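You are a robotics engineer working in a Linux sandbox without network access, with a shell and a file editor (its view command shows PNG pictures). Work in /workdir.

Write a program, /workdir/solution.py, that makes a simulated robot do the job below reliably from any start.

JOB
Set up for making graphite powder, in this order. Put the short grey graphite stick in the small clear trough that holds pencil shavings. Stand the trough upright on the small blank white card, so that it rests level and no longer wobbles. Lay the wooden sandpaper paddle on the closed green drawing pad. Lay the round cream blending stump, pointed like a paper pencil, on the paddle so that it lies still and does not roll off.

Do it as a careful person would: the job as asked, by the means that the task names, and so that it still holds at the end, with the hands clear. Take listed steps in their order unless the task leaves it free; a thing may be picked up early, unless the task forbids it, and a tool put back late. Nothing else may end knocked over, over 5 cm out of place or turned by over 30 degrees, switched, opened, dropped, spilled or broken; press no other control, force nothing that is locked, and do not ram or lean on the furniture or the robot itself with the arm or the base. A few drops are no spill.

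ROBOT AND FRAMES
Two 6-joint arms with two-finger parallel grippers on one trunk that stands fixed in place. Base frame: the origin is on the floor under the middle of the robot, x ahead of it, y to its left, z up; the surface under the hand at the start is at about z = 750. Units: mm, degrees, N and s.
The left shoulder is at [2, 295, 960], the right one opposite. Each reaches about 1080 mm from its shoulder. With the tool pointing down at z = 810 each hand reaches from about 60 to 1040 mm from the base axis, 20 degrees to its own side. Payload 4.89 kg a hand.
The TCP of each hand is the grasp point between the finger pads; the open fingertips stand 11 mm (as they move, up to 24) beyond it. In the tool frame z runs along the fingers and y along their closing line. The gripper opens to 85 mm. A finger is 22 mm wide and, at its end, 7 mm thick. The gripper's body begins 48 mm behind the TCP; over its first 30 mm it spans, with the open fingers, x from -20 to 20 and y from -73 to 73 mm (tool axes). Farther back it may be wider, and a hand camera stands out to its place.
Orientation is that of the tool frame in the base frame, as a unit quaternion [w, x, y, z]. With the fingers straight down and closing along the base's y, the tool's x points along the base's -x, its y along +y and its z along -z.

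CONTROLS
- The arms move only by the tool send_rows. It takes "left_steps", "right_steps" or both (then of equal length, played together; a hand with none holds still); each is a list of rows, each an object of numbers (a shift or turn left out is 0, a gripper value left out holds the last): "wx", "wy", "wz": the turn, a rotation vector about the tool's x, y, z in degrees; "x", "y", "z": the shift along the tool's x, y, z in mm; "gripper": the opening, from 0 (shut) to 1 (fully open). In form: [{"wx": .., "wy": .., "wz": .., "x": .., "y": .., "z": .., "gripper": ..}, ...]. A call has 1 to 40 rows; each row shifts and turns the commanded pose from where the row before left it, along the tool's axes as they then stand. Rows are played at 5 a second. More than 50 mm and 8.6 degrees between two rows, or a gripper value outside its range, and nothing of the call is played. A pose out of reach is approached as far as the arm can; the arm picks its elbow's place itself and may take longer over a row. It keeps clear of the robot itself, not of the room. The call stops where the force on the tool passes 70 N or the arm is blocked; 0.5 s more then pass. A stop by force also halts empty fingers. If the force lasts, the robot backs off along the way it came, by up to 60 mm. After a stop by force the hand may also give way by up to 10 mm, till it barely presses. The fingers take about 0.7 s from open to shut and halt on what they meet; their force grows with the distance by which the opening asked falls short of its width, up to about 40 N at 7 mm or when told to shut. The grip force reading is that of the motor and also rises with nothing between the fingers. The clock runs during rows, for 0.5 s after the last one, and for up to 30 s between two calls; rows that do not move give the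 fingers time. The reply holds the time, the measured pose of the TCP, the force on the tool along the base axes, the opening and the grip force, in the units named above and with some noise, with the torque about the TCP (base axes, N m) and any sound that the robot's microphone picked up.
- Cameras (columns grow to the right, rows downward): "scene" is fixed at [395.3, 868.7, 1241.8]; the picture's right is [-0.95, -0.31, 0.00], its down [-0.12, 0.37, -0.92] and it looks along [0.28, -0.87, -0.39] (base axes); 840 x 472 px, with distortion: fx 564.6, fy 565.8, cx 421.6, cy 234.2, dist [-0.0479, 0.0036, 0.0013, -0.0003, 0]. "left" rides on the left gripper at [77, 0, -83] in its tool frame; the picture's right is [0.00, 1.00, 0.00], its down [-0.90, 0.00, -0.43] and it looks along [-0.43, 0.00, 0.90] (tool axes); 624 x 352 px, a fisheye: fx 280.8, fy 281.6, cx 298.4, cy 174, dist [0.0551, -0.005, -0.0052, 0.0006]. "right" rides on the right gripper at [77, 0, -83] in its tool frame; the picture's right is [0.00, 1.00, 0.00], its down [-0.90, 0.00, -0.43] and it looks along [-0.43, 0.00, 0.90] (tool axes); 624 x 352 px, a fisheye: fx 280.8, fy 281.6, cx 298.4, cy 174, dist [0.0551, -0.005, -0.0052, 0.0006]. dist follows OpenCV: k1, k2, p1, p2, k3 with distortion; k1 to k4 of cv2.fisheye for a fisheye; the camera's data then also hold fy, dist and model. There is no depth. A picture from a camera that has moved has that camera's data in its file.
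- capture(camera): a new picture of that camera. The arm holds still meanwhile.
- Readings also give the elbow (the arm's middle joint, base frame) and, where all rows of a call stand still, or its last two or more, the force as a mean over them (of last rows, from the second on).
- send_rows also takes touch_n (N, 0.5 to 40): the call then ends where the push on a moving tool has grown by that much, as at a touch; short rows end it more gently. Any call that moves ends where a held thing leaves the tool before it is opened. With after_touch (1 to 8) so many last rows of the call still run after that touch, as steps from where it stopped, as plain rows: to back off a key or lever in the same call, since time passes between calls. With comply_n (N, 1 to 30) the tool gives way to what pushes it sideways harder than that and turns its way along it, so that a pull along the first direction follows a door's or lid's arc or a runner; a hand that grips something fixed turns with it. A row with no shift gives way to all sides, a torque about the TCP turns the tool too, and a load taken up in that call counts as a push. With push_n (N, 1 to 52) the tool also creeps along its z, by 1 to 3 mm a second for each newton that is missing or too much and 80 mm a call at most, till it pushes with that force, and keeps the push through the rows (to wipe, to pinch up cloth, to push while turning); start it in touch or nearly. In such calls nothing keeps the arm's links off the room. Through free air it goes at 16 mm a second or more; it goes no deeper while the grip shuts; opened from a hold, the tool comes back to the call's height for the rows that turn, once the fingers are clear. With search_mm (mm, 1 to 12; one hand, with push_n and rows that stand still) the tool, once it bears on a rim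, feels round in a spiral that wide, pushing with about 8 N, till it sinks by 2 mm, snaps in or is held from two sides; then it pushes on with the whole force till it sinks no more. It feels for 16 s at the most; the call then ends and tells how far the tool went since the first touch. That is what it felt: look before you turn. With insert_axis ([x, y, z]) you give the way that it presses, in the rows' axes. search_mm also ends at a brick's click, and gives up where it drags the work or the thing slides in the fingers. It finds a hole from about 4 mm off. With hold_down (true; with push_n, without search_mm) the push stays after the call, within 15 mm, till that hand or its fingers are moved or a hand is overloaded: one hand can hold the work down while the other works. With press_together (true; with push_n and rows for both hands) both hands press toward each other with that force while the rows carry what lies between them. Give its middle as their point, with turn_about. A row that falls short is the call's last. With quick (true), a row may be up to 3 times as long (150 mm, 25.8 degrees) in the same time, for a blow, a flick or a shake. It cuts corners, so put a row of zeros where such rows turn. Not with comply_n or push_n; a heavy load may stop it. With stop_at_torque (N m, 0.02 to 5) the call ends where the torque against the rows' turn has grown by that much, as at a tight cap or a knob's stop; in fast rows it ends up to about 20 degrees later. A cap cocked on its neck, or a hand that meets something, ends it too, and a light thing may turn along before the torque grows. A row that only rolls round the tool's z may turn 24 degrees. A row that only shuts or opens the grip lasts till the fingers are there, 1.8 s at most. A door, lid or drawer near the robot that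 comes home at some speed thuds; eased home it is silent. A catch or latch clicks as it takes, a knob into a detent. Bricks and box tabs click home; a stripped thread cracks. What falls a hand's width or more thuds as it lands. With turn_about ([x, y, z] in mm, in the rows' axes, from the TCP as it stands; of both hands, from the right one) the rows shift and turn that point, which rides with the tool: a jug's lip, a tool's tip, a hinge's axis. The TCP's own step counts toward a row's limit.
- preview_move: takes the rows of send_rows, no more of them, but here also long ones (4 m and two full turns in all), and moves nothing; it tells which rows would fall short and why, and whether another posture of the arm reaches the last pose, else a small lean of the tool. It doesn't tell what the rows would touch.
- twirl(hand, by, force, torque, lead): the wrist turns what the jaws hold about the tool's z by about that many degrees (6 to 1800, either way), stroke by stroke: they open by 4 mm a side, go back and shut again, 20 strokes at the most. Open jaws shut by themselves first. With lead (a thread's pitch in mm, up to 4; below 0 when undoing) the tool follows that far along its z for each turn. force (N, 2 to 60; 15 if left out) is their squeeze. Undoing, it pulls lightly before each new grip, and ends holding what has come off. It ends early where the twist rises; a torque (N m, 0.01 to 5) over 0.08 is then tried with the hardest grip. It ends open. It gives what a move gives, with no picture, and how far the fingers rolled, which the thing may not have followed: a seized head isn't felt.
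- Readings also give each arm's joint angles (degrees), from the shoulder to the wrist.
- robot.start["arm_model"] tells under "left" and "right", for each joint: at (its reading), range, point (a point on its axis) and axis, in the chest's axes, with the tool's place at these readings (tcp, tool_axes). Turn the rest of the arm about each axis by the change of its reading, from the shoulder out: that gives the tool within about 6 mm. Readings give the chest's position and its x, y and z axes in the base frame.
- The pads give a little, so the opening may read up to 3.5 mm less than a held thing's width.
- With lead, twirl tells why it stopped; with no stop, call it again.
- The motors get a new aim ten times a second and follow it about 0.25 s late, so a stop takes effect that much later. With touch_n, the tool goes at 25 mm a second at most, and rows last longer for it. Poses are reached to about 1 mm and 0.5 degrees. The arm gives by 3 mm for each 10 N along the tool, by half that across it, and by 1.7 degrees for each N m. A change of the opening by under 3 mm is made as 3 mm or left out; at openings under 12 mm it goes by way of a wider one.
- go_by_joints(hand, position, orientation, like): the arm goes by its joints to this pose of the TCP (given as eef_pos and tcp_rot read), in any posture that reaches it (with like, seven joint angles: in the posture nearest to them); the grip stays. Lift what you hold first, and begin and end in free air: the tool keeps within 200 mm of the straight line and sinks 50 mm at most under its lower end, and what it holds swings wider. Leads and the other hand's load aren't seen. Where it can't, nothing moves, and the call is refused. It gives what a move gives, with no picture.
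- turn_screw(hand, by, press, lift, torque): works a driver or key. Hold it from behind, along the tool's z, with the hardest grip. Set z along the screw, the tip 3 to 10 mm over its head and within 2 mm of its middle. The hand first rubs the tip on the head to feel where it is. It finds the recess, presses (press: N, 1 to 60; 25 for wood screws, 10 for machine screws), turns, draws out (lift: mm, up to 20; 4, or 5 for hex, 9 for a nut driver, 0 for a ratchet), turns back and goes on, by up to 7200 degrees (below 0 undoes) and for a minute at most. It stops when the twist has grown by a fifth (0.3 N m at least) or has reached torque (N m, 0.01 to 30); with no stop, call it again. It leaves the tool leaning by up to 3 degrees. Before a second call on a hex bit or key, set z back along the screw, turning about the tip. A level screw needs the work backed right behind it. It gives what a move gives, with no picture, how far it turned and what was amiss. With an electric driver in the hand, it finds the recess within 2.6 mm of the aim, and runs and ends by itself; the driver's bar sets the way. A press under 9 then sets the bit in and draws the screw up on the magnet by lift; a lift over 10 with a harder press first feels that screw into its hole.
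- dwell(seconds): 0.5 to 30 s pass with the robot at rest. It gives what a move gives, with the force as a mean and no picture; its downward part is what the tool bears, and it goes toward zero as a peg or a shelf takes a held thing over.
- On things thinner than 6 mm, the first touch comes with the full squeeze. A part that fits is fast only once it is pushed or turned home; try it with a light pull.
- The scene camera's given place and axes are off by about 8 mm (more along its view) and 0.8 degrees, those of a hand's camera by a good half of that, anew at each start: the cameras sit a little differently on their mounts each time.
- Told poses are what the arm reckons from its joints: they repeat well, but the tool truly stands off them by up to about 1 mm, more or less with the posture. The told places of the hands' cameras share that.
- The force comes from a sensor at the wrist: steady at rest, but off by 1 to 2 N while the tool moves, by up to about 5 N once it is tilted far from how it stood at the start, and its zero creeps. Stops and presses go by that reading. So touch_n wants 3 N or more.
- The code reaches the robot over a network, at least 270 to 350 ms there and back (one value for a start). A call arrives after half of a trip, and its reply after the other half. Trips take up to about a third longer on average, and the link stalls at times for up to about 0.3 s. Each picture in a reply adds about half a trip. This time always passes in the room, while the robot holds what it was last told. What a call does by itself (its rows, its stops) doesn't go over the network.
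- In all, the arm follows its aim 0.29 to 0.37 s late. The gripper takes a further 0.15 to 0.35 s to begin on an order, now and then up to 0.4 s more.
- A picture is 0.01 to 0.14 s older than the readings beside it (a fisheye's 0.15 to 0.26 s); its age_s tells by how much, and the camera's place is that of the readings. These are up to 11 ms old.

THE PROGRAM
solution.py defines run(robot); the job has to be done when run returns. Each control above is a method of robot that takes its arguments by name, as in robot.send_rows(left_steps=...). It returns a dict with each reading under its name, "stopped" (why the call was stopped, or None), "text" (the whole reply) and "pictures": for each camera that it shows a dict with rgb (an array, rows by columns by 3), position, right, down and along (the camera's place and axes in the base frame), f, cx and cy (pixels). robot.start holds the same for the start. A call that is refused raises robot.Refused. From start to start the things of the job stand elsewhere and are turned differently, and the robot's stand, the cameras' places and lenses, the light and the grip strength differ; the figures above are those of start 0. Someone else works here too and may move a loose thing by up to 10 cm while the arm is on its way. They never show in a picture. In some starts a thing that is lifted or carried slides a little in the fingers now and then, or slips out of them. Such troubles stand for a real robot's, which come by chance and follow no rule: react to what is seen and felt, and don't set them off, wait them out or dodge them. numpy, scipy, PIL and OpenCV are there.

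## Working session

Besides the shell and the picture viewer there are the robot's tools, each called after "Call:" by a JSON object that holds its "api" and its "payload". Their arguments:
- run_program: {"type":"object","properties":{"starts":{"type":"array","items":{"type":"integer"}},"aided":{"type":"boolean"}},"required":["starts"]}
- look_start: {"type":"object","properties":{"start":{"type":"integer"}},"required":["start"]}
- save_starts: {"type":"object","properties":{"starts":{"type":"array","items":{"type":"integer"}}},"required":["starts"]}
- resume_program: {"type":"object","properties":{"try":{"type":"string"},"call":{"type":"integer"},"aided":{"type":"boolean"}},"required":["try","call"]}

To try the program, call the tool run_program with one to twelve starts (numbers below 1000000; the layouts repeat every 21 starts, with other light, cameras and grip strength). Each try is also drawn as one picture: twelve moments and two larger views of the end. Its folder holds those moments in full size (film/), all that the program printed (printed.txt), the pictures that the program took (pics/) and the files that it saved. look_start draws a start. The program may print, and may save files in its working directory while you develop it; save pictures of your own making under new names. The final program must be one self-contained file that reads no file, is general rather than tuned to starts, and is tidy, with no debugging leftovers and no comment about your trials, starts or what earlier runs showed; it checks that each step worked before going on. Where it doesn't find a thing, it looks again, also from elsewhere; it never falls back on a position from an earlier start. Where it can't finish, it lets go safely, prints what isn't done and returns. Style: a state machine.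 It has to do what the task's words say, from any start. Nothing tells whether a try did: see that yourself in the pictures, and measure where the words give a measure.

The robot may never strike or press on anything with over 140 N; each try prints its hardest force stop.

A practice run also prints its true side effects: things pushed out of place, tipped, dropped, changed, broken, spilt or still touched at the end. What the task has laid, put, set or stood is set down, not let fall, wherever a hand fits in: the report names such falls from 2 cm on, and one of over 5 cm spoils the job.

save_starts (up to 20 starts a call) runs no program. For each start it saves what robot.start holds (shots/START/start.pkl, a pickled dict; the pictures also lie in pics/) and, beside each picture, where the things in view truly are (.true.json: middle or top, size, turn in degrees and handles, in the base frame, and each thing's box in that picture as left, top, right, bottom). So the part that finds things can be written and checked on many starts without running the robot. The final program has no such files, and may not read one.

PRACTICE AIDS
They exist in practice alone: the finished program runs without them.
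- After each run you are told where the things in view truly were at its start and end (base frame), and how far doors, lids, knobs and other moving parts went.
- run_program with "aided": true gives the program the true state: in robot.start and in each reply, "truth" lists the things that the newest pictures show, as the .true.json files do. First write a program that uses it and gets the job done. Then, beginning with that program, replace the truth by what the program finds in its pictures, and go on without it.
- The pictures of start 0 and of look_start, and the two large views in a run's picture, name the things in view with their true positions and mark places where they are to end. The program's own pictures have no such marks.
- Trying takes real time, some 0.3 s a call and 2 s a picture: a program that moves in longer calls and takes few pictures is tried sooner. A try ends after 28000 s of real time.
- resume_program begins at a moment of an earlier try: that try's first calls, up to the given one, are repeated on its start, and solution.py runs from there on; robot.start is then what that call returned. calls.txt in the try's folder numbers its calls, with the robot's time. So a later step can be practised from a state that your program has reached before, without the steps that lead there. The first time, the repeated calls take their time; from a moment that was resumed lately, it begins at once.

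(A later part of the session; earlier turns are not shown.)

```bash
cd /workdir && cat src/50_clutter.py src/55_scene.py src/60_arms.py
```

```text
# ---------------------------------------------------------------- what stands on the desk

def bare_ground(view):
    """The pixels that show the bare desk, and those that show the desk or a sheet of paper."""
    shade = cv2.GaussianBlur(np.sqrt(view.rgb + 10), (0, 0), 1.2)
    slope = np.sqrt(sum(cv2.Sobel(shade, cv2.CV_32F, *order, scale=1 / 8) ** 2
                        for order in ((1, 0), (0, 1))).sum(-1))
    r, g, b = cv2.split(shade ** 2 - 10)
    smooth = (slope < 0.14) & (b < 1.15 * r + 6) & (g < 175) & (view.usable > 0)
    labels, count = ndimage.label(cv2.morphologyEx(smooth.astype(np.uint8), cv2.MORPH_OPEN, disc(2)))
    index, size = np.arange(count + 1), np.bincount(labels.ravel())
    dark = ndimage.sum_labels(r < 105, labels, index) > 0.4 * size
    sure = ((index > 0) & (size > 1500) & dark)[labels].astype(np.float32)

    near_sure = cv2.GaussianBlur(sure, (0, 0), 12) + 1e-6
    desk_shade = cv2.GaussianBlur(shade * sure[..., None], (0, 0), 12) / near_sure[..., None]
    alike = (np.linalg.norm(shade - desk_shade, axis=-1) < 1.5) & (slope < 0.3) & (near_sure > 0.01)
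    alike = cv2.morphologyEx(alike.astype(np.uint8), cv2.MORPH_OPEN, disc(1))
    desk = cv2.dilate(alike | sure.astype(np.uint8), disc(1)) & view.usable

    white = ((view.cues["pale"] > 0.5) & (b < 1.25 * r)).astype(np.uint8)
    paper = cv2.dilate(cv2.morphologyEx(white & view.usable, cv2.MORPH_OPEN, disc(15)), disc(9)) & white
    seam = cv2.dilate(desk, disc(5)) & cv2.dilate(paper, disc(4))
    return desk, (desk | paper | seam) & view.usable


class Clutter:
    """The heights of what stands on the desk: space is free where a picture sees the ground through it."""

    LEVELS = (2, 7, 13, 20, 28, 38, 50, 65, 85, 110, 140, 190)

    def __init__(self, views):
        self.grid = Grid(*WORK_AREA, 2.0)
        points = at_height(self.grid.xy, DESK)
        self.bare = sum(view.sample(points, view.ground[0])[0] * (view.pixel_size(points) < 2.5) for view in views) >= 2
        self.desk = self.desk_top()
        self.heights = self.LEVELS[-1] * cv2.erode(self.desk, disc(4)).astype(np.float32)
        self.carve(views)

    def desk_top(self):
        """The cells behind the desk's front edge and between its sides."""
        labels, _ = ndimage.label(ndimage.binary_opening(self.bare, iterations=5))
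        large = np.bincount(labels.ravel()) * self.grid.step ** 2 > 180 ** 2
        cells = np.argwhere(large[labels] & (labels > 0))
        if len(cells) == 0:
            raise Stuck("the desk is not to be seen")
        corners = cv2.boxPoints(cv2.minAreaRect(cells[:, ::-1].astype(np.float32)))
        desk = cv2.fillConvexPoly(np.zeros(self.grid.shape, np.uint8), np.round(corners).astype(np.int32), 1)
        return np.maximum.accumulate(desk, axis=0)

    def carve(self, views):
        """Lowers each column to the first level at which one of the views sees through it."""
        cells = np.argwhere(self.heights > 0)
        for below, level in zip((0,) + self.LEVELS[1:], self.LEVELS):
            for view in views:
                points = at_height(self.grid.place(cells), DESK + level)
                limit = np.array(view.usable.shape[::-1]) - 1
                column, row = np.round(view.project(points)).astype(int).clip(0, limit).T
                free = (view.ground[1][row, column] > 0) & (view.pixel_size(points) < 3.0)
                at = tuple(cells[free].T)
                self.heights[at] = np.minimum(self.heights[at], below)
                cells = cells[~free]

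    def draw(self, heights, spot, box, height, margin=0.0):
        """Sets the cells under one box of a thing to a height."""
        u0, u1, v = box[0] - margin, box[1] + margin, box[2] + margin
        corners = self.grid.cell(to_desk(spot, [(u0, -v), (u1, -v), (u1, v), (u0, v)]))
        cv2.fillConvexPoly(heights, np.round(corners[:, ::-1] * 16).astype(np.int32), float(height), shift=4)

    def erase(self, thing, spot):
        """Takes a thing of the job out of the clutter, as its place is followed apart."""
        for box in thing.solids:
            self.draw(self.heights, spot, box, 0, margin=7 + 0.1 * box[3])


class Relief:
    """The heights over the desk, widened by safety margins."""

    MARGINS = (3, 8, 16)

    def __init__(self, grid, heights):
        self.grid = grid
        tall = cv2.dilate(np.where(heights >= 50, heights + 10, 0).astype(np.float32), disc(2))
        self.widened = {margin: cv2.dilate(np.maximum(heights, tall), disc((margin - 1) / grid.step))
                        for margin in self.MARGINS}

    def at(self, xy, margin):
        return self.grid.at(self.widened[margin], xy)

    def gap(self, poses, points, margin):
        """The least height of points of the tool frame over the relief, for each pose."""
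        placed = poses[:, None, :3] + points @ tool_axes(poses).transpose(0, 2, 1)
        return (placed[..., 2] - DESK - self.at(placed[..., :2], margin)).min(1)


# ---------------------------------------------------------------- where everything is

class Scene:
    """The places of the job's things as last seen, and the clutter round them."""

    def __init__(self, views):
        self.clutter = Clutter(views)
        self.spots, self.floors = {}, {}
        self.refuted = {thing: [] for thing in THINGS}

    def on_desk(self, xy):
        return self.clutter.grid.at(self.clutter.desk, xy) > 0

    def riders(self, thing):
        """What lies on a thing, directly or not."""
        return [other for other in STACKING[STACKING.index(thing) + 1:]
                if thing.bed and thing in self.spots and other in self.spots
                and inside(thing.bed, to_thing(self.spots[thing], self.spots[other][:2])) > 0]

    def note(self, thing, spot):
        """Gives a thing a new place; what lies on it goes along."""
        riders, old = self.riders(thing), self.spots.get(thing)
        self.spots[thing] = np.array(spot, float)
        self.floors[thing] = self.floor_under(thing, spot)
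        for other in riders:
            x, y = to_desk(self.spots[thing], [to_thing(old, self.spots[other][:2])])[0]
            self.spots[other] = np.array([x, y, self.spots[other][2] + spot[2] - old[2]])
            self.floors[other] = self.floor_under(other, self.spots[other])

    def forget(self, thing):
        """A close look has shown that a thing is not where it was taken to be."""
        self.refuted[thing].append(self.spots.pop(thing)[:2])

    def floor_under(self, thing, spot):
        """The height of what a thing at this spot lies on."""
        floor = DESK
        for other in STACKING[:STACKING.index(thing)]:
            if other.bed and other in self.spots and inside(other.bed, to_thing(self.spots[other], spot[:2])) > 0:
                floor = max(floor, self.floors[other] + other.bed[3])
        return floor

    def unhidden(self, thing, views):
        """The views with what lies on a thing blanked out."""
        solids = [box for other in self.riders(thing) for box in other.corners(self.spots[other], self.floors[other])]
        return [view.without(solids) for view in views]

    def in_trough(self, xy):
        return TROUGH in self.spots and inside(TROUGH.bed, to_thing(self.spots[TROUGH], xy)) > 0

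    def fit(self, thing, views, spot, **options):
        look = STICK_IN_SHAVINGS if thing is STICK and self.in_trough(spot[:2]) else thing
        return fit(look, views, spot, self.floor_under(thing, spot), **options)

    def best_sighting(self, thing, views, candidates, known=None):
        """The most credible of the candidate spots; less is asked of a thing's known spot."""
        sightings = [self.fit(thing, views, spot) for spot in candidates]
        best = max((s for s in sightings if s.margin > 0 and s.seen > 0.5),
                   key=lambda s: s.score, default=None)
        if known is not None:
            stayed = self.fit(thing, views, known, inertia=0.003)
            if stayed.margin > -0.06 and stayed.seen > 0.3 and (best is None or best.score < stayed.score + 0.06):
                return stayed
        return best

    def candidates(self, thing, evidence, floor, allowed, count):
        spots = guesses(thing, evidence, floor, lambda xy: self.on_desk(xy) & allowed(xy), count)
        if thing is STICK:
            spots += guesses(STICK_IN_SHAVINGS, evidence, floor, lambda xy: self.in_trough(xy) & allowed(xy), 1)
        return spots

    def find_anywhere(self, things, views, reachable):
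        """Looks for things all over the desk. Returns those that are not found."""
        evidence = Evidence(views, Grid(*WORK_AREA, 1.5))
        missing = []
        for thing in sorted(things, key=STACKING.index):
            def allowed(xy):
                good = reachable(xy)
                for place in self.refuted[thing]:
                    good &= np.linalg.norm(xy - place, axis=-1) > 20
                return good

            sighting = self.best_sighting(thing, self.unhidden(thing, views),
                                          self.candidates(thing, evidence, DESK, allowed, 6))
            if sighting is None:
                missing.append(thing)
            else:
                self.note(thing, sighting.spot)
                self.clutter.erase(thing, sighting.spot)
        return missing

    def find_near(self, thing, views, radius=130.0):
        """Looks for a thing round its last place. Returns whether it is found."""
        known, views = self.spots[thing], self.unhidden(thing, views)
        half = radius + thing.length / 2 + 20
        evidence = Evidence(views, Grid(known[0] - half, known[0] + half, known[1] - half, known[1] + half, 1.5))
        candidates = []
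        for floor in {self.floors[thing], DESK}:
            candidates += self.candidates(thing, evidence, floor,
                                          lambda xy: np.linalg.norm(xy - known[:2], axis=-1) < radius, 3)
        sighting = self.best_sighting(thing, views, candidates, known)
        if sighting is not None:
            sighting.spot[2] = known[2] + wrap(sighting.spot[2] - known[2], thing.period)
            self.note(thing, sighting.spot)
        return sighting is not None

    def lies_on(self, thing, target):
        """Whether a thing lies on its target as the job asks."""
        if thing not in self.spots or target not in self.spots:
            return False
        points = to_desk(self.spots[thing], thing.bearing)
        return bool(inside(target.bed, to_thing(self.spots[target], points)).min() > 0)

    def relief(self, without):
        """The heights of everything but one thing and what lies on it."""
        heights = self.clutter.heights.copy()
        left_out = [without] + self.riders(without) if without else []
        for thing in STACKING:
            if thing not in left_out and thing in self.spots:
                own, base = np.zeros_like(heights), self.floors[thing] - DESK
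                for box in sorted(thing.solids, key=lambda box: box[3]):
                    self.clutter.draw(own, self.spots[thing], box, base + box[3], margin=-1)
                if thing.bed and thing.bed[3] < thing.height:
                    self.clutter.draw(own, self.spots[thing], thing.bed, base + thing.bed[3])
                heights = np.maximum(heights, own)
        return Relief(self.clutter.grid, heights)


# ---------------------------------------------------------------- the arms

class Reach:
    """One arm's workspace, from the lengths in the robot's model of it."""

    MAX_TWIST = 165.0

    def __init__(self, model, chest):
        point, axis, tcp = np.array(model["point"]), np.array(model["axis"]), np.array(model["tcp"])
        self.base = point[0] + chest
        self.length = sum(np.linalg.norm(np.cross(point[b] - point[a], axis[1])) for a, b in ((1, 3), (3, 4)))
        self.offset = (point[6] - point[0]) @ axis[1]
        self.wrist = abs((point[6] - point[4]) @ axis[5])
        self.tool = abs((tcp - point[5]) @ axis[6])

    def posture(self, poses):
        """The arm's bearing, and by how much it could stretch further."""
        along = tool_axes(poses)[..., 2]
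        wrist = poses[..., :3] - self.tool * along - self.base
        radius = np.maximum(np.hypot(wrist[..., 0], wrist[..., 1]), 200)
        bearing = np.degrees(np.arctan2(wrist[..., 1], wrist[..., 0]) - np.arcsin(self.offset / radius))
        outward = np.cross(along, at_height(heading(bearing + 90), 0))
        inner = wrist - self.wrist * outward / np.linalg.norm(outward, axis=-1, keepdims=True)
        return bearing, self.length - np.sqrt(np.abs((inner ** 2).sum(-1) - self.offset ** 2))

    def unwound(self, poses):
        """The same poses, with yaws that tell how far the wrist is twisted."""
        poses = np.array(poses, float)
        bearing, _ = self.posture(poses)
        poses[..., 3] = bearing + wrap(poses[..., 3] - bearing)
        return poses

    def spare(self, poses):
        """The mm of reach that are left; below 0 the arm can't take the pose."""
        bearing, spare = self.posture(poses)
        return np.where(np.abs(poses[..., 3] - bearing) < self.MAX_TWIST, spare - 5, -100)


class Arms:
    """Moves the hands through poses of the base frame and takes their pictures."""

    def __init__(self, robot):
        self.robot, self.reading = robot, robot.start
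        chest = np.array(robot.start["chest position"])
        self.reach = {hand: Reach(robot.start["arm_model"][hand], chest) for hand in HANDS}
        self.pose = {hand: self.measured(hand) for hand in HANDS}
        self.mounts = {hand: np.zeros(6) for hand in HANDS}
        self.tints = dict.fromkeys(HANDS, 1.0)
        self.tints = {hand: self.view_of(hand, robot.start["pictures"][hand]).hand_tint() for hand in HANDS}

    def measured(self, hand):
        turn = Rotation.from_quat(np.roll(self.reading[hand + "_tcp_rot"], -1)).as_matrix()
        angles = Rotation.from_matrix(turn @ TOOL_DOWN).as_euler("ZYX", degrees=True) * (1, -1, 1)
        return self.reach[hand].unwound(np.r_[self.reading[hand + "_eef_pos"], angles])

    def opening(self, hand):
        return self.reading[hand + "_opening"]

    def presses(self, hand):
        return self.reading[hand + "_grasp_force"] > 2

    def holds(self, hand, width):
        """Whether the fingers press on something of about this width."""
        return self.presses(hand) and abs(self.opening(hand) - width) < 2.8

    def can_reach(self, xy):
        return np.min([np.linalg.norm(xy - reach.base[:2], axis=-1) for reach in self.reach.values()], 0) < 1080

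    def rows(self, hand, path, step):
        poses = [self.pose[hand]]
        for goal in np.reshape(path, (-1, 6)):
            change = goal - poses[-1]
            count = int(np.ceil(max(np.linalg.norm(change[:3]) / step, np.linalg.norm(change[3:]) / 6.5)))
            poses.extend(np.linspace(poses[-1], goal, count + 1)[1:])
        axes = tool_axes(poses)
        return [dict(zip(("x", "y", "z", "wx", "wy", "wz"), map(float, np.r_[
            axes[i].T @ (poses[i + 1] - poses[i])[:3],
            Rotation.from_matrix(axes[i].T @ axes[i + 1]).as_rotvec(degrees=True)])))
            for i in range(len(poses) - 1)]

    def move(self, paths, step=35.0, **options):
        """Leads each hand through its poses. Returns whether all of them got there."""
        rows = {hand: self.rows(hand, path, step) for hand, path in paths.items()}
        count = max(map(len, rows.values())) + 1
        for first in range(0, count, 40):
            self.reading = self.robot.send_rows(**options, **{
                hand + "_steps": (own + [{}] * count)[first:min(first + 40, count)] for hand, own in rows.items()})
            if self.reading["stopped"]:
                break
        arrived = not self.reading["stopped"]
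        for hand, path in paths.items():
            goal, measured = np.reshape(path, (-1, 6))[-1], self.measured(hand)
            there = np.abs(goal - measured).max() < 7
            self.pose[hand] = goal.copy() if there and not self.reading["stopped"] else measured
            arrived &= there
        return arrived

    def shift_to(self, hand, z, step=20.0, **options):
        """Moves a hand straight up or down."""
        goal = self.pose[hand].copy()
        goal[2] = z
        return self.move({hand: goal}, step, **options)

    def grip(self, hand, opening):
        self.reading = self.robot.send_rows(**{hand + "_steps": [{"gripper": min(opening / FULL_OPENING, 1.0)}]})

    def wait(self, seconds):
        self.reading = self.robot.dwell(seconds=seconds)

    def view_of(self, hand, picture):
        return View(hand, picture, self.measured(hand), self.opening(hand), self.mounts[hand], self.tints[hand])

    def look(self, hand):
        return self.view_of(hand, self.robot.capture(camera=hand)["pictures"][hand])
```

```bash
cd /workdir && cat src/70_planning.py
```

```text
# ---------------------------------------------------------------- planning

HOVER = 70.0        # the empty hand looks from this far over its grasp
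CARRY = 18.0        # a load travels this far over the desk
LOAD_GAP = 12.0     # and this far over anything else
HAND_GAP = 25.0
SQUEEZE = 4.0       # the fingers are told to close this much beyond a thing's width
RELEASE = 8.0       # and to open this much wider than it
STROKE_OPENING = 26.0


def hand_points(opening):
    """Points on the hand's surface, in the tool frame; closer together on the fingers."""
    points = []
    for x0, x1, y0, y1, z0, z1 in gripper_boxes(opening):
        spacing = 6 if z1 > -15 else 14
        points += [at_height(lattice(x0, x1, y0, y1, spacing), z) for z in (z1, max(z0, z1 - 45))]
    return np.concatenate(points)


@dataclass
class Grip:
    """How a hand holds a thing: at `u` along it, turned against it, with the TCP at a height over its underside."""
    hand: str
    u: float
    width: float
    opening: float
    turn: float
    pitch: float
    roll: float
    height: float
    cost: float = 0.0

    def poses(self, reach, spots, floor, roll=0.0):
        """The hand's poses for the thing at these spots."""
        spots = np.reshape(spots, (-1, 3))
        poses = np.c_[to_desk(spots, [(self.u, 0)])[:, 0], np.full(len(spots), floor + self.height),
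                      spots[:, 2] + self.turn, np.tile((self.pitch, roll), (len(spots), 1))]
        poses[:, :2] -= (fingertip_reach(self.width) - 3) * tool_axes(poses)[:, :2, 2]
        return reach.unwound(poses)

    def spot(self, pose):
        """Where the held thing is, and the height of its underside."""
        xy = pose[:2] + (fingertip_reach(self.width) - 3) * tool_axes(pose)[:2, 2]
        yaw = pose[3] - self.turn
        return np.r_[xy - self.u * heading(yaw), yaw], pose[2] - self.height

    def load_points(self, thing, pose):
        """The held thing's underside in the tool frame."""
        spot, floor = self.spot(pose)
        return (at_height(to_desk(spot, thing.footprint(7)), floor) - pose[:3]) @ tool_axes(pose)


def reach_cost(reach, poses, rise):
    """Infinite where the arm can't take a pose or rise over it; dear near full stretch and across the middle."""
    spare = np.minimum(reach.spare(poses), reach.spare(raised(poses, rise)))
    across = np.maximum(-np.sign(reach.base[1]) * poses[..., 1] - 100, 0)
    return np.where(spare > 0, 0.25 * np.maximum(25 - spare, 0) + 0.03 * across, np.inf)


def crowding(relief, pose, points):
    """The fingers' gap over what is under them, and a cost for things close beside the hand."""
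    gaps = [relief.gap(pose[None], points, margin)[0] for margin in Relief.MARGINS]
    return gaps[0], 7.0 * (gaps[1] < -1) + 2.0 * (gaps[2] < -1)


def possible_grips(thing, spot, floor, arms, relief):
    """All ways to take a thing at this spot, the best first."""
    pitches = [p for p in range(-32, 33, 8) if abs(p) <= thing.max_pitch]
    rolls = sorted({share * thing.max_roll for share in (-1, -0.5, 0, 0.5, 1)})
    found = []
    for (u, turn, width, tips, cost), room in itertools.product(thing.grips, (20, 11)):
        opening = min(width + room, FULL_OPENING)
        points = np.concatenate([hand_points(opening), hand_points(width)])
        for hand, flip, pitch, roll in itertools.product(HANDS, (0, 180), pitches, rolls):
            height = tips - (points @ tool_axes((0, 0, 0, 0, pitch, roll))[2]).min()
            grip = Grip(hand, u, width, opening, turn + flip, pitch, roll, height,
                        cost + 3 * (room < 20) + 0.3 * abs(pitch) + 0.9 * abs(roll))
            pose = grip.poses(arms.reach[hand], spot, floor, roll)[0]
            grip.cost += reach_cost(arms.reach[hand], pose, HOVER - 20)
            if np.isfinite(grip.cost):
                gap, crowded = crowding(relief, pose, points)
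                if gap > -1.2:
                    grip.height += max(0.8 - gap, 0)
                    grip.cost += crowded + 3 * (gap < 0.8)
                    found.append(grip)
    return sorted(found, key=lambda grip: grip.cost)


@dataclass
class Places:
    """Spots where a thing may be set down, all at one height."""
    spots: np.ndarray
    costs: np.ndarray
    floor: float
    rise: float = CARRY     # the load arrives this far over a place


def places_on(thing, target, scene):
    """The places for a thing on its target; those in the middle and wholly on it are the cheapest."""
    local = thing.rests
    room = inside(target.bed, to_desk(local, thing.footprint(200))).min(1)
    costs = 0.04 * np.linalg.norm(local[:, :2] - local[0, :2], axis=1) + 0.6 * (min(room.max(), 12) - room).clip(0)
    spot = scene.spots[target]
    spots = np.c_[to_desk(spot, local[:, :2]), spot[2] + local[:, 2]]
    good = (inside(target.bed, to_desk(local, thing.bearing)).min(1) > 4) & scene.on_desk(spots[:, :2])
    return Places(spots[good], costs[good], scene.floors[target] + target.bed[3],
                  max(CARRY, target.height - target.bed[3] + LOAD_GAP))


def free_places(thing, scene, relief):
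    """Bare places near the middle of the desk, where either hand can take a thing up again."""
    spots = np.array([(x, y, yaw) for x, y in lattice(400, 760, -300, 300, 40) for yaw in range(0, 360, 30)])
    under = to_desk(spots, thing.footprint(10))
    good = ((relief.at(under, 16) == 0) & scene.clutter.grid.at(scene.clutter.bare, under)).all(1)
    good &= scene.on_desk(under - (40, 0)).all(1)
    return Places(spots[good], 0.05 * np.abs(spots[good, 1]) + 0.02 * np.abs(spots[good, 0] - 580), DESK)


def route(reach, scene, relief, start, goal, points, loaded):
    """The lowest way for a hand from one pose to another, and its cost; None if there is none."""
    chord = goal[:2] - start[:2]
    distance = np.linalg.norm(chord)
    across = np.array([-chord[1], chord[0]]) / max(distance, 1)
    best = None
    for swerve in (0, 80, -80, 160, -160, 240, -240) if distance > 60 else (0,):
        count = int(max((distance + abs(swerve)) / 22, np.linalg.norm(goal[3:] - start[3:]) / 6)) + 2
        share = np.linspace(0, 1, count)
        path = start + np.outer(share, goal - start)
        path[:, :2] += np.outer(np.sin(np.pi * share), across * swerve)
        path[:, 0] = np.maximum(path[:, 0], min(start[0], goal[0], 340))
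        path[:, 2] = min(start[2], goal[2])
        from_ends = np.min([np.abs(path - pose)[:, [0, 1, 3]].sum(1) for pose in (start, goal)], 0)
        gaps = [relief.gap(path, points, margin) for margin in Relief.MARGINS]
        lift = ((LOAD_GAP if loaded else HAND_GAP) - np.choose(np.digitize(from_ends, (25, 60)), gaps)).clip(0)
        lift[[0, -1]] = np.maximum(lift[[0, -1]], (start[2], goal[2]) - path[0, 2])
        steps = np.abs(np.subtract.outer(np.arange(count), np.arange(count)))
        path[:, 2] += (lift - 15 * np.maximum(steps - 1, 0)).max(1)
        if reach.spare(path).min() > -2:
            length = np.linalg.norm(np.diff(path[:, :3], axis=0), axis=1).sum()
            cost = 0.005 * length + 0.03 * lift.max()
            if loaded:
                cost += 0.1 * lift.mean() + 0.05 * lift.max() + 20 * np.mean(~scene.on_desk(path[:, :2] - (25, 0)))
            if best is None or cost < best[1]:
                best = np.vstack([path, goal]), cost
    return best


@dataclass
class Transfer:
    grip: Grip
    pick: np.ndarray
    put: np.ndarray
    rise: float
    cost: float


def plan_transfer(thing, grips, places, scene, arms, relief, held_at=None):
    """The cheapest grip and place between which the hand can carry a thing; None if there is none."""
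    options, cheapest = [], np.inf
    for grip in grips if len(places.spots) else ():
        if grip.cost > cheapest + 15:
            break
        reach = arms.reach[grip.hand]
        pick = held_at if held_at is not None else grip.poses(
            reach, scene.spots[thing], scene.floors[thing], grip.roll)[0]
        puts = grip.poses(reach, places.spots, places.floor)
        costs = grip.cost + places.costs + reach_cost(reach, puts, HOVER - 20) + 0.02 * np.abs(puts[:, 3] - pick[3])
        costs += 0.004 * np.linalg.norm(puts[:, :2] - pick[:2], axis=1)
        cheapest = min(cheapest, costs.min())
        options += [Transfer(grip, pick, puts[i], places.rise, costs[i])
                    for i in np.argsort(costs)[:4 if held_at is None else 40] if np.isfinite(costs[i])]
    best, routed = None, 0
    for option in sorted(options, key=lambda option: option.cost)[:400]:
        if routed >= (60 if best is None else 10):
            break
        grip, reach = option.grip, arms.reach[option.grip.hand]
        gap, crowded = crowding(relief, option.put, hand_points(grip.width + RELEASE))
        load = grip.load_points(thing, option.put)
        if gap < -1.2 or relief.gap(option.put[None], load, 3)[0] < -1.2:
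            continue
        start, goal = raised(option.pick, CARRY * (held_at is None)), raised(option.put, option.rise)
        way = route(reach, scene, relief, start, goal, np.concatenate([hand_points(grip.width), load]), True)
        routed += 1
        if way is not None:
            option.cost += crowded + way[1]
            best = option if best is None or option.cost < best.cost else best
    return best


@dataclass
class Stroke:
    """The fingertips draw a thing sideways, from behind it or pressing on its top."""
    hand: str
    start: np.ndarray
    shift: np.ndarray
    on_top: bool
    cost: float


def plan_stroke(thing, scene, arms):
    """The best stroke that brings a thing to where a hand can take it; None if there is none."""
    spot, floor = scene.spots[thing], scene.floors[thing]
    others, everything, points = scene.relief(thing), scene.relief(None), hand_points(STROKE_OPENING)
    middle, half_width = to_desk(spot, [(thing.grips[0][0], 0)])[0], thing.solids[0][2]
    offsets = [0] * thing.flat_top + list(half_width + np.arange(6, 30, 4))
    strokes = []
    for yaw, length in itertools.product((spot[2] - 90, spot[2] + 90), (70, 40)):
        shift = -length * heading(yaw)
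        way = to_desk(spot + np.outer(np.linspace(0.3, 1, 8), np.r_[shift, 0]), thing.footprint(7))
        if others.at(way, 3).max() > floor - DESK + 1 or not scene.on_desk(way - (20, 0)).all():
            continue
        grips = possible_grips(thing, spot + np.r_[shift, 0], floor, arms, others)
        worth = grips[0].cost if grips else 100 + 0.2 * shift[0]
        for hand, flip, pitch, offset in itertools.product(HANDS, (0, 180), (8, 24, 40), offsets):
            angles = (yaw + flip, -pitch if flip else pitch, 0)
            placed = points @ tool_axes((0, 0, 0, *angles)).T
            edge = placed[placed[:, 2] < placed[:, 2].min() + 0.1].mean(0)
            contact = np.r_[middle + offset * heading(yaw), floor + (1.5 if offset else thing.height)]
            path = arms.reach[hand].unwound([np.r_[contact - edge + np.r_[share * shift, 0], angles]
                                             for share in np.linspace(0, 1, 8)])
            cost = (worth + reach_cost(arms.reach[hand], path, HOVER - 20).max() + 0.1 * pitch
                    + (0.1 * offset if offset else 12) + crowding(others, path[0], points)[1])
            if (np.isfinite(cost) and others.gap(path, points, 3).min() > -0.5
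                    and everything.gap(path[:1], points, 3)[0] > -0.5):
                strokes.append(Stroke(hand, path[0], shift, not offset, cost))
    return min(strokes, key=lambda stroke: stroke.cost, default=None)
```

```bash
cd /workdir && cat src/80_job.py dev/debug.py dev/lib.py dev/t_find.py dev/ed.py
```

```text
# ---------------------------------------------------------------- the job

# Poses of the right hand; the left one takes their mirror images, in an order that keeps the two apart.
TOUR = np.array([(430, -170, 1020, 0, -8, 0), (540, -480, 1020, 75, 0, 0), (780, -520, 1020, 90, 0, 0),
                 (800, -330, 1020, 0, 10, 0), (800, -160, 1020, -85, 0, 0), (680, -120, 1020, 0, 0, 0),
                 (560, -140, 1020, -85, 0, 0)], float)
PARKED = np.array([360, -600, 1000, -20, 0, 0], float)
MIRROR = {"right": np.ones(6), "left": np.array([1, -1, 1, -1, 1, -1])}
# Where a loaded hand stops, (ahead of, beside) the place for its load, so that its camera sees past the load.
LOOKOUTS = ((20, 105), (20, -105), (30, 55), (30, -55), (110, 0), (30, 0), (0, 0))
AWKWARD = 15.0      # a grip that costs more is only used after a closer look
MAX_VISITS = 14


def apart(thing, spot, other):
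    """How far the ends of a thing lie apart between two spots."""
    turn = np.radians(wrap(spot[2] - other[2], thing.period))
    return np.linalg.norm(spot[:2] - other[:2]) + abs(turn) * thing.length / 2


class Job:
    """A state machine: each state is a method that returns the next one."""

    def __init__(self, robot):
        self.robot, self.arms = robot, Arms(robot)
        self.scene = self.thing = self.target = self.transfer = self.sought = self.looking_hand = None
        self.put_on = None      # the target of the present transfer; None for a place on the bare desk
        self.misses = []        # the spots from which the fingers came away empty
        self.inspected = False

    def run(self):
        state, visits = self.survey, Counter()
        try:
            while state is not None:
                visits[state.__name__, self.thing] += 1
                if visits[state.__name__, self.thing] > MAX_VISITS:
                    raise Stuck(f"too many attempts to {state.__name__.replace('_', ' ')}")
                state = state()
        except (Stuck, self.robot.Refused) as trouble:
            self.give_up(trouble)

    # ------------------------------------------------------------ states

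    def survey(self):
        """Looks over the whole desk, tunes the cameras and finds the things."""
        views = [self.arms.view_of(hand, self.robot.start["pictures"][hand]) for hand in HANDS] + self.tour(0)
        if not calibrate(views, self.arms.mounts):
            views += self.tour(1)
            calibrate(views, self.arms.mounts)
        rough = Scene(views)
        if not rough.find_anywhere([PAD], views, self.arms.can_reach):
            calibrate(views, self.arms.mounts, lambda xy: inside(PAD.bed, to_thing(rough.spots[PAD], xy)) < -20)
        self.scene = Scene(views)
        self.scene.find_anywhere(THINGS, views, self.arms.can_reach)
        return self.choose_step

    def choose_step(self):
        for thing, target in STEPS:
            if not self.scene.lies_on(thing, target):
                self.thing, self.target, self.inspected = thing, target, False
                return self.plan
        return self.review

    def plan(self):
        """Chooses hand, grip and place; if no hand can do it in one go, a place in between."""
        scene, thing = self.scene, self.thing
        for needed in (thing, self.target):
            if needed not in scene.spots:
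                self.sought = needed
                return self.search_desk
        relief = scene.relief(thing)
        grips = possible_grips(thing, scene.spots[thing], scene.floors[thing], self.arms, relief)
        direct = plan_transfer(thing, grips, places_on(thing, self.target, scene), scene, self.arms, relief)
        self.transfer, self.put_on = direct, self.target
        if direct is not None and direct.grip.cost < AWKWARD:
            return self.approach
        if not self.inspected:
            return self.inspect
        relay = plan_transfer(thing, grips, free_places(thing, scene, relief), scene, self.arms, relief)
        if relay is not None and (direct is None or relay.grip.cost < direct.grip.cost - 8):
            self.transfer, self.put_on = relay, None
        return self.draw_out if self.transfer is None else self.approach

    def inspect(self):
        """Looks closely round the thing, to learn how much room there really is."""
        self.inspected = True
        views = list(self.looks_at(self.scene.spots[self.thing]))
        if views and not self.scene.find_near(self.thing, views):
            self.sought = self.thing
            return self.search_near
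        return self.plan

    def draw_out(self):
        """Slides a thing that is hemmed in or too far off to where it can be taken."""
        arms, stroke = self.arms, plan_stroke(self.thing, self.scene, self.arms)
        if stroke is None:
            raise Stuck(f"no hand can take the {self.thing.name} where it lies")
        hand, start = stroke.hand, stroke.start
        self.make_room_for(hand)
        arms.grip(hand, STROKE_OPENING)
        if self.travel(hand, raised(start, HOVER - 20)):
            if arms.shift_to(hand, start[2] + 6, 5.0, touch_n=5):
                arms.shift_to(hand, start[2] - 3 * stroke.on_top, 1.0, touch_n=3)
            if arms.pose[hand][2] < start[2] + 3:
                arms.shift_to(hand, arms.pose[hand][2] - 1.2 * stroke.on_top)
                arms.move({hand: arms.pose[hand] + np.r_[stroke.shift, 0, 0, 0, 0]}, 4.0, touch_n=12)
                arms.shift_to(hand, start[2] + 4)
                self.scene.note(self.thing, self.scene.spots[self.thing] + np.r_[arms.pose[hand][:2] - start[:2], 0])
            arms.shift_to(hand, start[2] + HOVER - 20, 8.0)
        self.sought = self.thing
        return self.search_near

    def approach(self):
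        """Hovers over the thing and checks that it still lies there."""
        grip, planned = self.transfer.grip, self.scene.spots[self.thing]
        self.make_room_for(grip.hand)
        self.arms.grip(grip.hand, grip.opening)
        if not self.travel(grip.hand, self.hover_over(self.transfer.pick)):
            return self.plan
        if not self.scene.find_near(self.thing, [self.look(grip.hand)]):
            self.sought = self.thing
            return self.search_near
        return self.grasp if apart(self.thing, self.scene.spots[self.thing], planned) < 7 else self.choose_step

    def grasp(self):
        arms, grip, spot = self.arms, self.transfer.grip, self.scene.spots[self.thing]
        hover = arms.pose[grip.hand].copy()
        pick = grip.poses(arms.reach[grip.hand], spot, self.scene.floors[self.thing], grip.roll)[0]
        pick[3] = hover[3] + wrap(pick[3] - hover[3])
        arms.move({grip.hand: np.r_[pick[:2], hover[2], pick[3:]]})
        if arms.shift_to(grip.hand, pick[2] + 6, 5.0, touch_n=5):
            arms.shift_to(grip.hand, pick[2], 2.0, touch_n=4)
        misses = sum(apart(self.thing, spot, missed) < 7 for missed in self.misses)
        if arms.pose[grip.hand][2] - pick[2] < (25 if misses else 3):
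            arms.grip(grip.hand, grip.width - SQUEEZE)
            if arms.holds(grip.hand, grip.width):
                self.misses = []
                return self.lift
            arms.grip(grip.hand, grip.opening)
        self.misses.append(spot)
        arms.shift_to(grip.hand, hover[2], 10.0)
        if misses >= 3:
            self.scene.forget(self.thing)
        return self.plan

    def lift(self):
        grip = self.transfer.grip
        self.transfer.pick = self.arms.pose[grip.hand].copy()
        grip.height = self.transfer.pick[2] - self.scene.floors[self.thing]
        self.arms.shift_to(grip.hand, self.transfer.pick[2] + CARRY, 6.0)
        if not self.loaded():
            return self.recover
        return self.carry if self.put_on is None else self.aim

    def aim(self):
        """Takes the load up to its target and checks where that lies now."""
        arms, scene, grip = self.arms, self.scene, self.transfer.grip
        planned, views = scene.spots[self.put_on], []
        for pose in self.lookouts():
            self.travel(grip.hand, pose, loaded=True)
            if not self.loaded():
                return self.recover
            views.append(arms.look(grip.hand).without(self.thing.corners(*grip.spot(arms.pose[grip.hand]))))
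            if scene.find_near(self.put_on, views):
                break
        else:
            return self.put_back
        transfer = plan_transfer(self.thing, [grip], places_on(self.thing, self.put_on, scene), scene, arms,
                                 scene.relief(self.thing), arms.pose[grip.hand])
        if transfer is None:
            return self.put_back
        self.transfer = replace(transfer, pick=self.transfer.pick)
        return self.carry if apart(self.put_on, scene.spots[self.put_on], planned) < 10 else self.aim

    def carry(self):
        arrived = self.travel(self.transfer.grip.hand, raised(self.transfer.put, self.transfer.rise), loaded=True)
        if not self.loaded():
            return self.recover
        return self.set_down if arrived else self.put_back

    def put_back(self):
        """Returns the load to where it was taken, so that the empty hand can look at the target."""
        self.transfer = replace(self.transfer, put=self.transfer.pick, rise=CARRY)
        self.sought, self.put_on = self.target, None
        return self.carry

    def set_down(self):
        """Lowers the load until it bears on something, and lets go there."""
        arms, grip, put = self.arms, self.transfer.grip, self.transfer.put
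        touched = not (arms.shift_to(grip.hand, put[2] + 7, 4.0, touch_n=4)
                       and arms.shift_to(grip.hand, put[2] - 5, 1.0, touch_n=3))
        if touched and 2.5 < arms.pose[grip.hand][2] - put[2] < 16 and self.loaded():
            arms.shift_to(grip.hand, put[2] - 1, 1.0, touch_n=8)
        if not self.loaded():
            return self.recover
        if not touched or arms.pose[grip.hand][2] - put[2] > 12:
            arms.shift_to(grip.hand, put[2] + self.transfer.rise, 8.0)
            return self.put_back
        arms.grip(grip.hand, grip.width + RELEASE)
        self.scene.note(self.thing, grip.spot(arms.pose[grip.hand])[0])
        arms.wait(0.5)
        arms.shift_to(grip.hand, arms.pose[grip.hand][2] + 15, 5.0)
        arms.move({grip.hand: self.hover_over(put)}, 20.0)
        return self.verify

    def verify(self):
        """Checks from above that the thing lies where it was put."""
        hand = self.transfer.grip.hand
        if self.put_on is None:
            return self.plan if self.sought is None else self.search_near
        if self.scene.relief(None).gap(self.arms.pose[hand][None], hand_points(FULL_OPENING), 8)[0] > 5:
            self.arms.grip(hand, FULL_OPENING)
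        self.arms.wait(1.0)
        views = [self.look(hand)]
        for thing in (self.target, self.thing):
            if not self.scene.find_near(thing, views):
                self.sought = thing
                return self.search_near
        return self.choose_step

    def recover(self):
        """The load has left the fingers: it is looked for round the place where that happened."""
        grip = self.transfer.grip
        self.scene.note(self.thing, grip.spot(self.arms.pose[grip.hand])[0])
        self.let_go(grip.hand)
        self.arms.wait(2.0)
        self.sought = self.thing
        return self.search_near

    def search_near(self):
        views = []
        for view in self.looks_at(self.scene.spots[self.sought]):
            views.append(view)
            if self.scene.find_near(self.sought, views, 190.0):
                self.sought = None
                return self.choose_step
        self.scene.forget(self.sought)
        return self.search_desk

    def search_desk(self):
        for variant in (1, 2):
            if not self.scene.find_anywhere([self.sought], self.tour(variant), self.arms.can_reach):
                self.sought = None
                return self.choose_step
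            self.scene.refuted[self.sought].clear()
        raise Stuck(f"the {self.sought.name} is not to be found")

    def review(self):
        """Looks at both piles once more: all has to lie as asked, and lie still."""
        for pile in ((CARD, TROUGH, STICK), (PAD, PADDLE, STUMP)):
            views, missing = [], pile
            for view in self.looks_at(self.scene.spots[pile[1]]):
                views.append(view)
                missing = [thing for thing in pile if not self.scene.find_near(thing, views)]
                if not missing:
                    break
            if missing:
                self.sought = missing[0]
                return self.search_near
        return self.watch if all(self.scene.lies_on(*step) for step in STEPS) else self.choose_step

    def watch(self):
        """Makes sure that the stump does not creep: two pictures from one pose have to agree."""
        spots = []
        for pause in (0.5, 4.0):
            self.arms.wait(pause)
            if not self.scene.find_near(STUMP, [self.look(self.looking_hand)]):
                return self.review
            spots.append(self.scene.spots[STUMP])
        still = abs(to_thing(spots[0], spots[1][:2])[1]) < 1.5
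        return self.finish if still and self.scene.lies_on(STUMP, PADDLE) else self.review

    def finish(self):
        for hand in HANDS:
            self.park(hand)
        print("Done: stick in the trough, trough on the card, paddle on the pad, stump on the paddle.")
        return None

    def give_up(self, trouble):
        print(f"Stopped: {trouble}.")
        for thing, target in STEPS:
            if self.scene is None or not self.scene.lies_on(thing, target):
                print(f"Not done: the {thing.name} is not seen {'in' if target is TROUGH else 'on'} the {target.name}.")
        with suppress(self.robot.Refused):
            if self.transfer and self.loaded():
                self.travel(self.transfer.grip.hand, raised(self.transfer.pick, CARRY), loaded=True)
            for hand in HANDS:
                self.let_go(hand)

    # ------------------------------------------------------------ moves that several states use

    def tour(self, variant):
        """Takes both cameras over the whole desk; each variant looks from other poses."""
        if self.scene is not None:
            for hand in HANDS:
                self.park(hand)
                self.arms.grip(hand, FULL_OPENING)
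        poses = TOUR + np.array([(0, 0, 0, 0, 0, 0), (-35, -25, -15, 25, 0, 0), (-15, -50, -25, -25, 0, 0)])[variant]
        views = []
        for right, left in zip(poses, np.roll(poses, -2, axis=0)):
            self.arms.move({"right": right, "left": left * MIRROR["left"]}, 45.0)
            views += [self.arms.look(hand) for hand in HANDS]
        return views

    def look(self, hand):
        """A picture with an empty hand; it also clears space in the clutter."""
        view = self.arms.look(hand)
        self.scene.clutter.carve([view])
        self.looking_hand = hand
        return view

    def looks_at(self, spot):
        """Yields pictures of a place from one side after another."""
        hand = min(HANDS, key=lambda hand: np.linalg.norm(spot[:2] - self.arms.reach[hand].base[:2]))
        reach, relief, points = self.arms.reach[hand], self.scene.relief(None), hand_points(FULL_OPENING)
        outward = np.degrees(np.arctan2(*(spot[:2] - reach.base[:2])[::-1]))
        self.make_room_for(hand)
        for turn in (0, 80, -80, 150):
            for back in (0, 50, 100, 150, 200):
                xy = spot[:2] + 10 * heading(outward + turn) - back * heading(outward)
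                pose = reach.unwound(np.r_[xy, DESK + 110, outward + turn, back / 10 * (turn == 0), 0])
                pose[2] += max(20 - relief.gap(pose[None], points, 16)[0], 0)
                if reach.spare(pose) > 0 and self.travel(hand, pose):
                    self.arms.grip(hand, FULL_OPENING)
                    yield self.look(hand)
                    break

    def hover_over(self, pose):
        reach = self.arms.reach[self.transfer.grip.hand]
        poses = [raised(pose, by) for by in (HOVER, HOVER - 10, HOVER - 20)]
        return next((pose for pose in poses if reach.spare(pose) > 0), poses[-1])

    def lookouts(self):
        """Yields the lookouts that are free and over the desk, first those on the hand's side of the target."""
        grip, put = self.transfer.grip, self.transfer.put
        relief, frame = self.scene.relief(self.thing), put[[0, 1, 3]]
        points = np.concatenate([hand_points(grip.width), grip.load_points(self.thing, put)])
        side = np.copysign(1, to_thing(frame, self.arms.pose[grip.hand][:2])[1])
        for xy in to_desk(frame, np.multiply(LOOKOUTS, (1, side))):
            pose = np.r_[xy, put[2] + CARRY, put[3:]]
            pose[2] += max(LOAD_GAP - relief.gap(pose[None], points, 8)[0], 0)
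            if (pose[2] < put[2] + self.transfer.rise + 15 and self.arms.reach[grip.hand].spare(pose) > 0
                    and (self.scene.on_desk(xy - (25, 0)) or np.allclose(xy, put[:2]))):
                yield pose

    def loaded(self):
        return self.arms.holds(self.transfer.grip.hand, self.transfer.grip.width)

    def travel(self, hand, goal, loaded=False):
        """Goes to a pose on a way that clears the relief. Returns whether the hand got there."""
        start, points = self.arms.pose[hand], hand_points(self.arms.opening(hand))
        if loaded:
            points = np.concatenate([points, self.transfer.grip.load_points(self.thing, start)])
        relief = self.scene.relief(self.thing if loaded else None)
        way = route(self.arms.reach[hand], self.scene, relief, start, goal, points, loaded)
        return way is not None and self.arms.move({hand: way[0]}, 25.0 if loaded else 40.0)

    def park(self, hand):
        goal = PARKED * MIRROR[hand]
        if np.abs(self.arms.pose[hand] - goal).max() > 5 and not self.travel(hand, goal):
            raise Stuck(f"the {hand} hand can't get out of the way")

    def make_room_for(self, hand):
        self.park("left" if hand == "right" else "right")

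    def let_go(self, hand):
        """Sets down whatever the hand still holds, opens it and lifts it clear."""
        arms = self.arms
        if arms.presses(hand):
            arms.shift_to(hand, DESK + fingertip_reach(arms.opening(hand)), 2.0, touch_n=3)
        arms.grip(hand, arms.opening(hand) + SQUEEZE + RELEASE)
        arms.shift_to(hand, max(arms.pose[hand][2], DESK + 90), 8.0)


def run(robot):
    Job(robot).run()


# ---- development logging
import pickle as _pk, time as _time, traceback as _tb
_LOG, _OUT, _JOB, _TRUTH = [], [], [None], {}
_NAMES = {'graphite stick': STICK, 'shavings tray': TROUGH, 'small mount board': CARD, 'sandpaper lead pointer': PADDLE, 'drawing pad': PAD, 'blending stump': STUMP}
def _say(*a): _OUT.append(' '.join(str(np.round(x, 1)) if isinstance(x, (np.ndarray, float)) else str(x) for x in a))
def _true(th):
    t = _TRUTH.get(th)
    if t is None: return None
    c = np.array(t['centre'][:2], float) + (10 * heading(t['yaw'] + 90) if th is TROUGH else 0)
    return np.r_[c, t['yaw'] + (90 if th in (STICK, TROUGH, PAD) else 0)]
def _patch(cls, name):
    def deco(f):
        old = getattr(cls, name)
        def new(self, *a, **k): return f(old, self, *a, **k)
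        new.__name__ = name
        setattr(cls, name, new)
    return deco
def _log(arms, hand, pic, truth):
    j = _JOB[0]
    for t in truth or []:
        if t['name'] in _NAMES: _TRUTH[_NAMES[t['name']]] = t
    _LOG.append(dict(tag=getattr(j, 'now', 'start'), hand=hand, pic=pic, pose=arms.measured(hand), opening=arms.opening(hand), truth=truth,
                     thing=j.thing and j.thing.name, mount=arms.mounts[hand], grip=j.transfer and dict(vars(j.transfer.grip)),
                     spots=j.scene and {t.name: (s.copy(), j.scene.floors[t]) for t, s in j.scene.spots.items()}))
@_patch(Arms, 'look')
def _(old, self, hand):
    r = self.robot.capture(camera=hand); _log(self, hand, r['pictures'][hand], r.get('truth'))
    return self.view_of(hand, r['pictures'][hand])
@_patch(Arms, 'move')
def _(old, self, paths, *a, **k):
    ok = old(self, paths, *a, **k)
    for h, p in paths.items():
        p = np.reshape(p, (-1, 6))
        if not ok or len(p) > 1: _say('    move', h, 'ok' if ok else 'SHORT', p[-1], 'top', p[:, 2].max(), 'err', self.measured(h) - p[-1], (self.reading['stopped'] or '')[:110], '' if ok else self.reading[h + '_wrist_force'])
    return ok
@_patch(Arms, 'grip')
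def _(old, self, hand, o):
    old(self, hand, o); _say('    grip', hand, float(o), '->', self.opening(hand), self.reading[hand + '_grasp_force'], 'err', (self.measured(hand) - self.pose[hand]), 'F', self.reading[hand + '_wrist_force'], 'STOP ' + self.reading['stopped'] if self.reading['stopped'] else '')
@_patch(Scene, 'best_sighting')
def _(old, self, th, views, cands, known=None):
    s = old(self, th, views, cands, known); t = _true(th)
    _say('    see', th.name, len(views), 'NONE' if s is None else 's%.2f m%.2f v%.2f' % (s.score, s.margin + 0, s.seen), '' if s is None else s.spot,
         '' if s is None or t is None else 'err %s' % np.round(np.r_[to_thing(t, s.spot[:2]), wrap(s.spot[2] - t[2], th.period)], 1))
    return s
for _n in 'survey choose_step plan inspect draw_out approach grasp lift carry aim put_back set_down verify recover search_near search_desk review watch finish'.split():
    if hasattr(Job, _n):
        @_patch(Job, _n)
        def _(old, self, n=_n):
            self.now = n; _say(n, self.thing and self.thing.name, 't', self.arms.reading['t'], 'pic', len(_LOG)); c = _time.process_time()
            r = old(self); self.path.append(n); self.cpu[n] += _time.process_time() - c
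            if n == 'plan' and self.transfer: g = self.transfer.grip; _say('    plan', g.hand, 'u', g.u, 'open', g.opening, 'cost', float(g.cost), float(self.transfer.cost), self.transfer.pick, self.transfer.put, 'RELAY' * (self.put_on is None))
            return r
def run(robot):
    np.set_printoptions(suppress=True, linewidth=200)
    j = _JOB[0] = Job(robot); j.path = []; j.cpu = Counter()
    for h in HANDS: _log(j.arms, h, robot.start['pictures'][h], robot.start.get('truth'))
    try: j.run()
    except Exception: _say(_tb.format_exc()); print(_tb.format_exc()[-600:])
    finally:
        _say({k: round(v, 1) for k, v in j.cpu.items()})
        open('out.txt', 'w').write('\n'.join(_OUT) + '\n'); _pk.dump(_LOG, open('log.pkl', 'wb'))
        c = Counter(j.path); print('states', len(j.path), {k: v for k, v in c.items() if v > {'choose_step': 5, 'survey': 1, 'review': 1, 'watch': 1, 'finish': 1}.get(k, 4 if k in 'plan approach grasp lift carry aim set_down verify'.split() else 0)}, 'pics', len(_LOG))
import os,glob,pickle,time,sys,json
src=''.join(open(f).read() for f in sorted(glob.glob('/workdir/src/*.py')))
exec(compile(src,'all','exec'))
NAMES=dict(stick='graphite stick',trough='shavings tray',card='small mount board',paddle='sandpaper lead pointer',pad='drawing pad',stump='blending stump')
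def load_log(f):
    log=pickle.load(open(f,'rb'))
    mounts={h:np.zeros(6) for h in HANDS}; views=[]
    for l in log:
        if l['hand']=='scene': continue
        if len(l['pose'])==2:
            p,R=l['pose']; y,pi,r=Rotation.from_matrix(R@TOOL_DOWN).as_euler('ZYX',degrees=True); pose=np.r_[p,y,-pi,r]
        else: pose=l['pose']
        v=View(l['hand'],l['pic'],pose,l['opening'],mounts[l['hand']]); v.tag=l['tag']; v.pose=pose; v.truth=l.get('truth'); views.append(v)
    T={}
    for l in log:
        for t in l.get('truth') or []: T.setdefault(t['name'],t)
    return views,mounts,T
KEY=dict(stick=STICK,trough=TROUGH,card=CARD,paddle=PADDLE,pad=PAD,stump=STUMP)
def true_spot(k,t):
    dy=dict(stick=90,trough=90,pad=90).get(k,0); c=np.array(t['centre'][:2],float)
    if k=='trough': c=c+10*heading(t['yaw']+90)
    return np.r_[c,t['yaw']+dy]
def spot_err(th,s,t): return np.r_[to_thing(t,s[:2]),wrap(s[2]-t[2],th.period)]
np.set_printoptions(suppress=True,linewidth=170,precision=2)
BYNAME={t.name:t for t in THINGS}; TRUE={KEY[k]:n for k,n in NAMES.items()}; KOF={v:k for k,v in KEY.items()}
def load_run(d,recal=False,n=45):
    log=pickle.load(open(d+'/log.pkl','rb')); mounts={h:np.zeros(6) for h in HANDS}; views=[]; T={}
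    for l in log:
        if l['mount'].any(): mounts[l['hand']][:]=l['mount']
    tints={l['hand']:View(l['hand'],l['pic'],l['pose'],l['opening'],np.zeros(6)).hand_tint() if not os.environ.get('RAW') else 1.0 for l in log[:2]}
    for l in log[:n]:
        v=View(l['hand'],l['pic'],l['pose'],l['opening'],mounts[l['hand']],tints[l['hand']]); v.tag=l['tag']; v.pose=l['pose']; v.log=l
        for t in l['truth'] or []: T[t['name']]=t
        v.T=dict(T); v.thing=BYNAME.get(l['thing']); v.grip=l['grip'] and Grip(**{('turn' if k=='flip' else k):x for k,x in l['grip'].items()}); views.append(v)
    if recal:
        f=d+'/mounts.pkl'
        if not os.path.exists(f):
            pad=tspot(views[15],PAD); calibrate(views[:16],mounts,lambda xy: inside(PAD.bed,to_thing(pad,xy))<-20); pickle.dump(mounts,open(f,'wb'))
        for h,x in pickle.load(open(f,'rb')).items(): mounts[h][:]=x
        for v in views: v.mask_hand(1.5)
    return views,mounts
def tspot(v,th): return true_spot(KOF[th],v.T[TRUE[th]])
def tfloor(v,th): return v.T[TRUE[th]]['foot_top_z'][0]
def shown(v,things=()):
    im=v.rgb[...,::-1].copy(); c,_=cv2.findContours(v.usable,cv2.RETR_LIST,cv2.CHAIN_APPROX_NONE); im=im.astype(np.uint8); cv2.drawContours(im,c,-1,(0,0,255),1)
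    for th,spot,floor in things:
        for m in th.marks:
            for p in v.project(at_height(to_desk(spot,m.points),floor+m.height)):
                if m.cue=='edge' and not m.absent: cv2.circle(im,tuple(int(x) for x in p.round()),1,(0,255,0),-1)
    return im
def sheet(ims,cols,f='view/a.png'):
    ims=list(ims)
    while len(ims)%cols: ims.append(ims[0]*0)
    cv2.imwrite(f,np.vstack([np.hstack(ims[i:i+cols]) for i in range(0,len(ims),cols)]))
import sys,resource; sys.path.insert(0,'dev')
from lib import *
import lib
for d in sys.argv[1:]:
    views,m=load_run(d,True); views=views[:16]; t=time.process_time(); sc=Scene(views); out={}
    old=Scene.best_sighting
    def bs(self,th,vs,c,known=None):
        ss=[self.fit(th,vs,s) for s in c]; tr=tspot(views[15],th)
        good=[i for i,s in enumerate(ss) if apart(th,s.spot,tr)<10]
        out[th]='%s #%s/%d %.2f vs %.2f'%(KOF[th],good[0] if good else '-',len(c),max([ss[i].score for i in good],default=0),max([s.score for s in ss if np.linalg.norm(s.spot[:2]-tr[:2])>25],default=0))
        return max((s for s in ss if s.score>.6),key=lambda s:s.score,default=None)
    Scene.best_sighting=bs
    sc.find_anywhere(THINGS,views,lambda xy: np.minimum(np.hypot(xy[...,0]-60,xy[...,1]-420),np.hypot(xy[...,0]-60,xy[...,1]+420))<1080); Scene.best_sighting=old
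    print(d[-7:],'%.0fs %dMB'%(time.process_time()-t,resource.getrusage(0).ru_maxrss//1024),' | '.join(out.values()))
def sub(f,a,b,n=1):
    f='/workdir/'+f; s=open(f).read(); assert s.count(a)>=1,(f,a); open(f,'w').write(s.replace(a,b) if n==0 else s.replace(a,b,n))
def between(f,a,b,new):
    f='/workdir/'+f; s=open(f).read(); i=s.index(a); j=s.index(b,i) if b else len(s); open(f,'w').write(s[:i]+new+s[j:])
```

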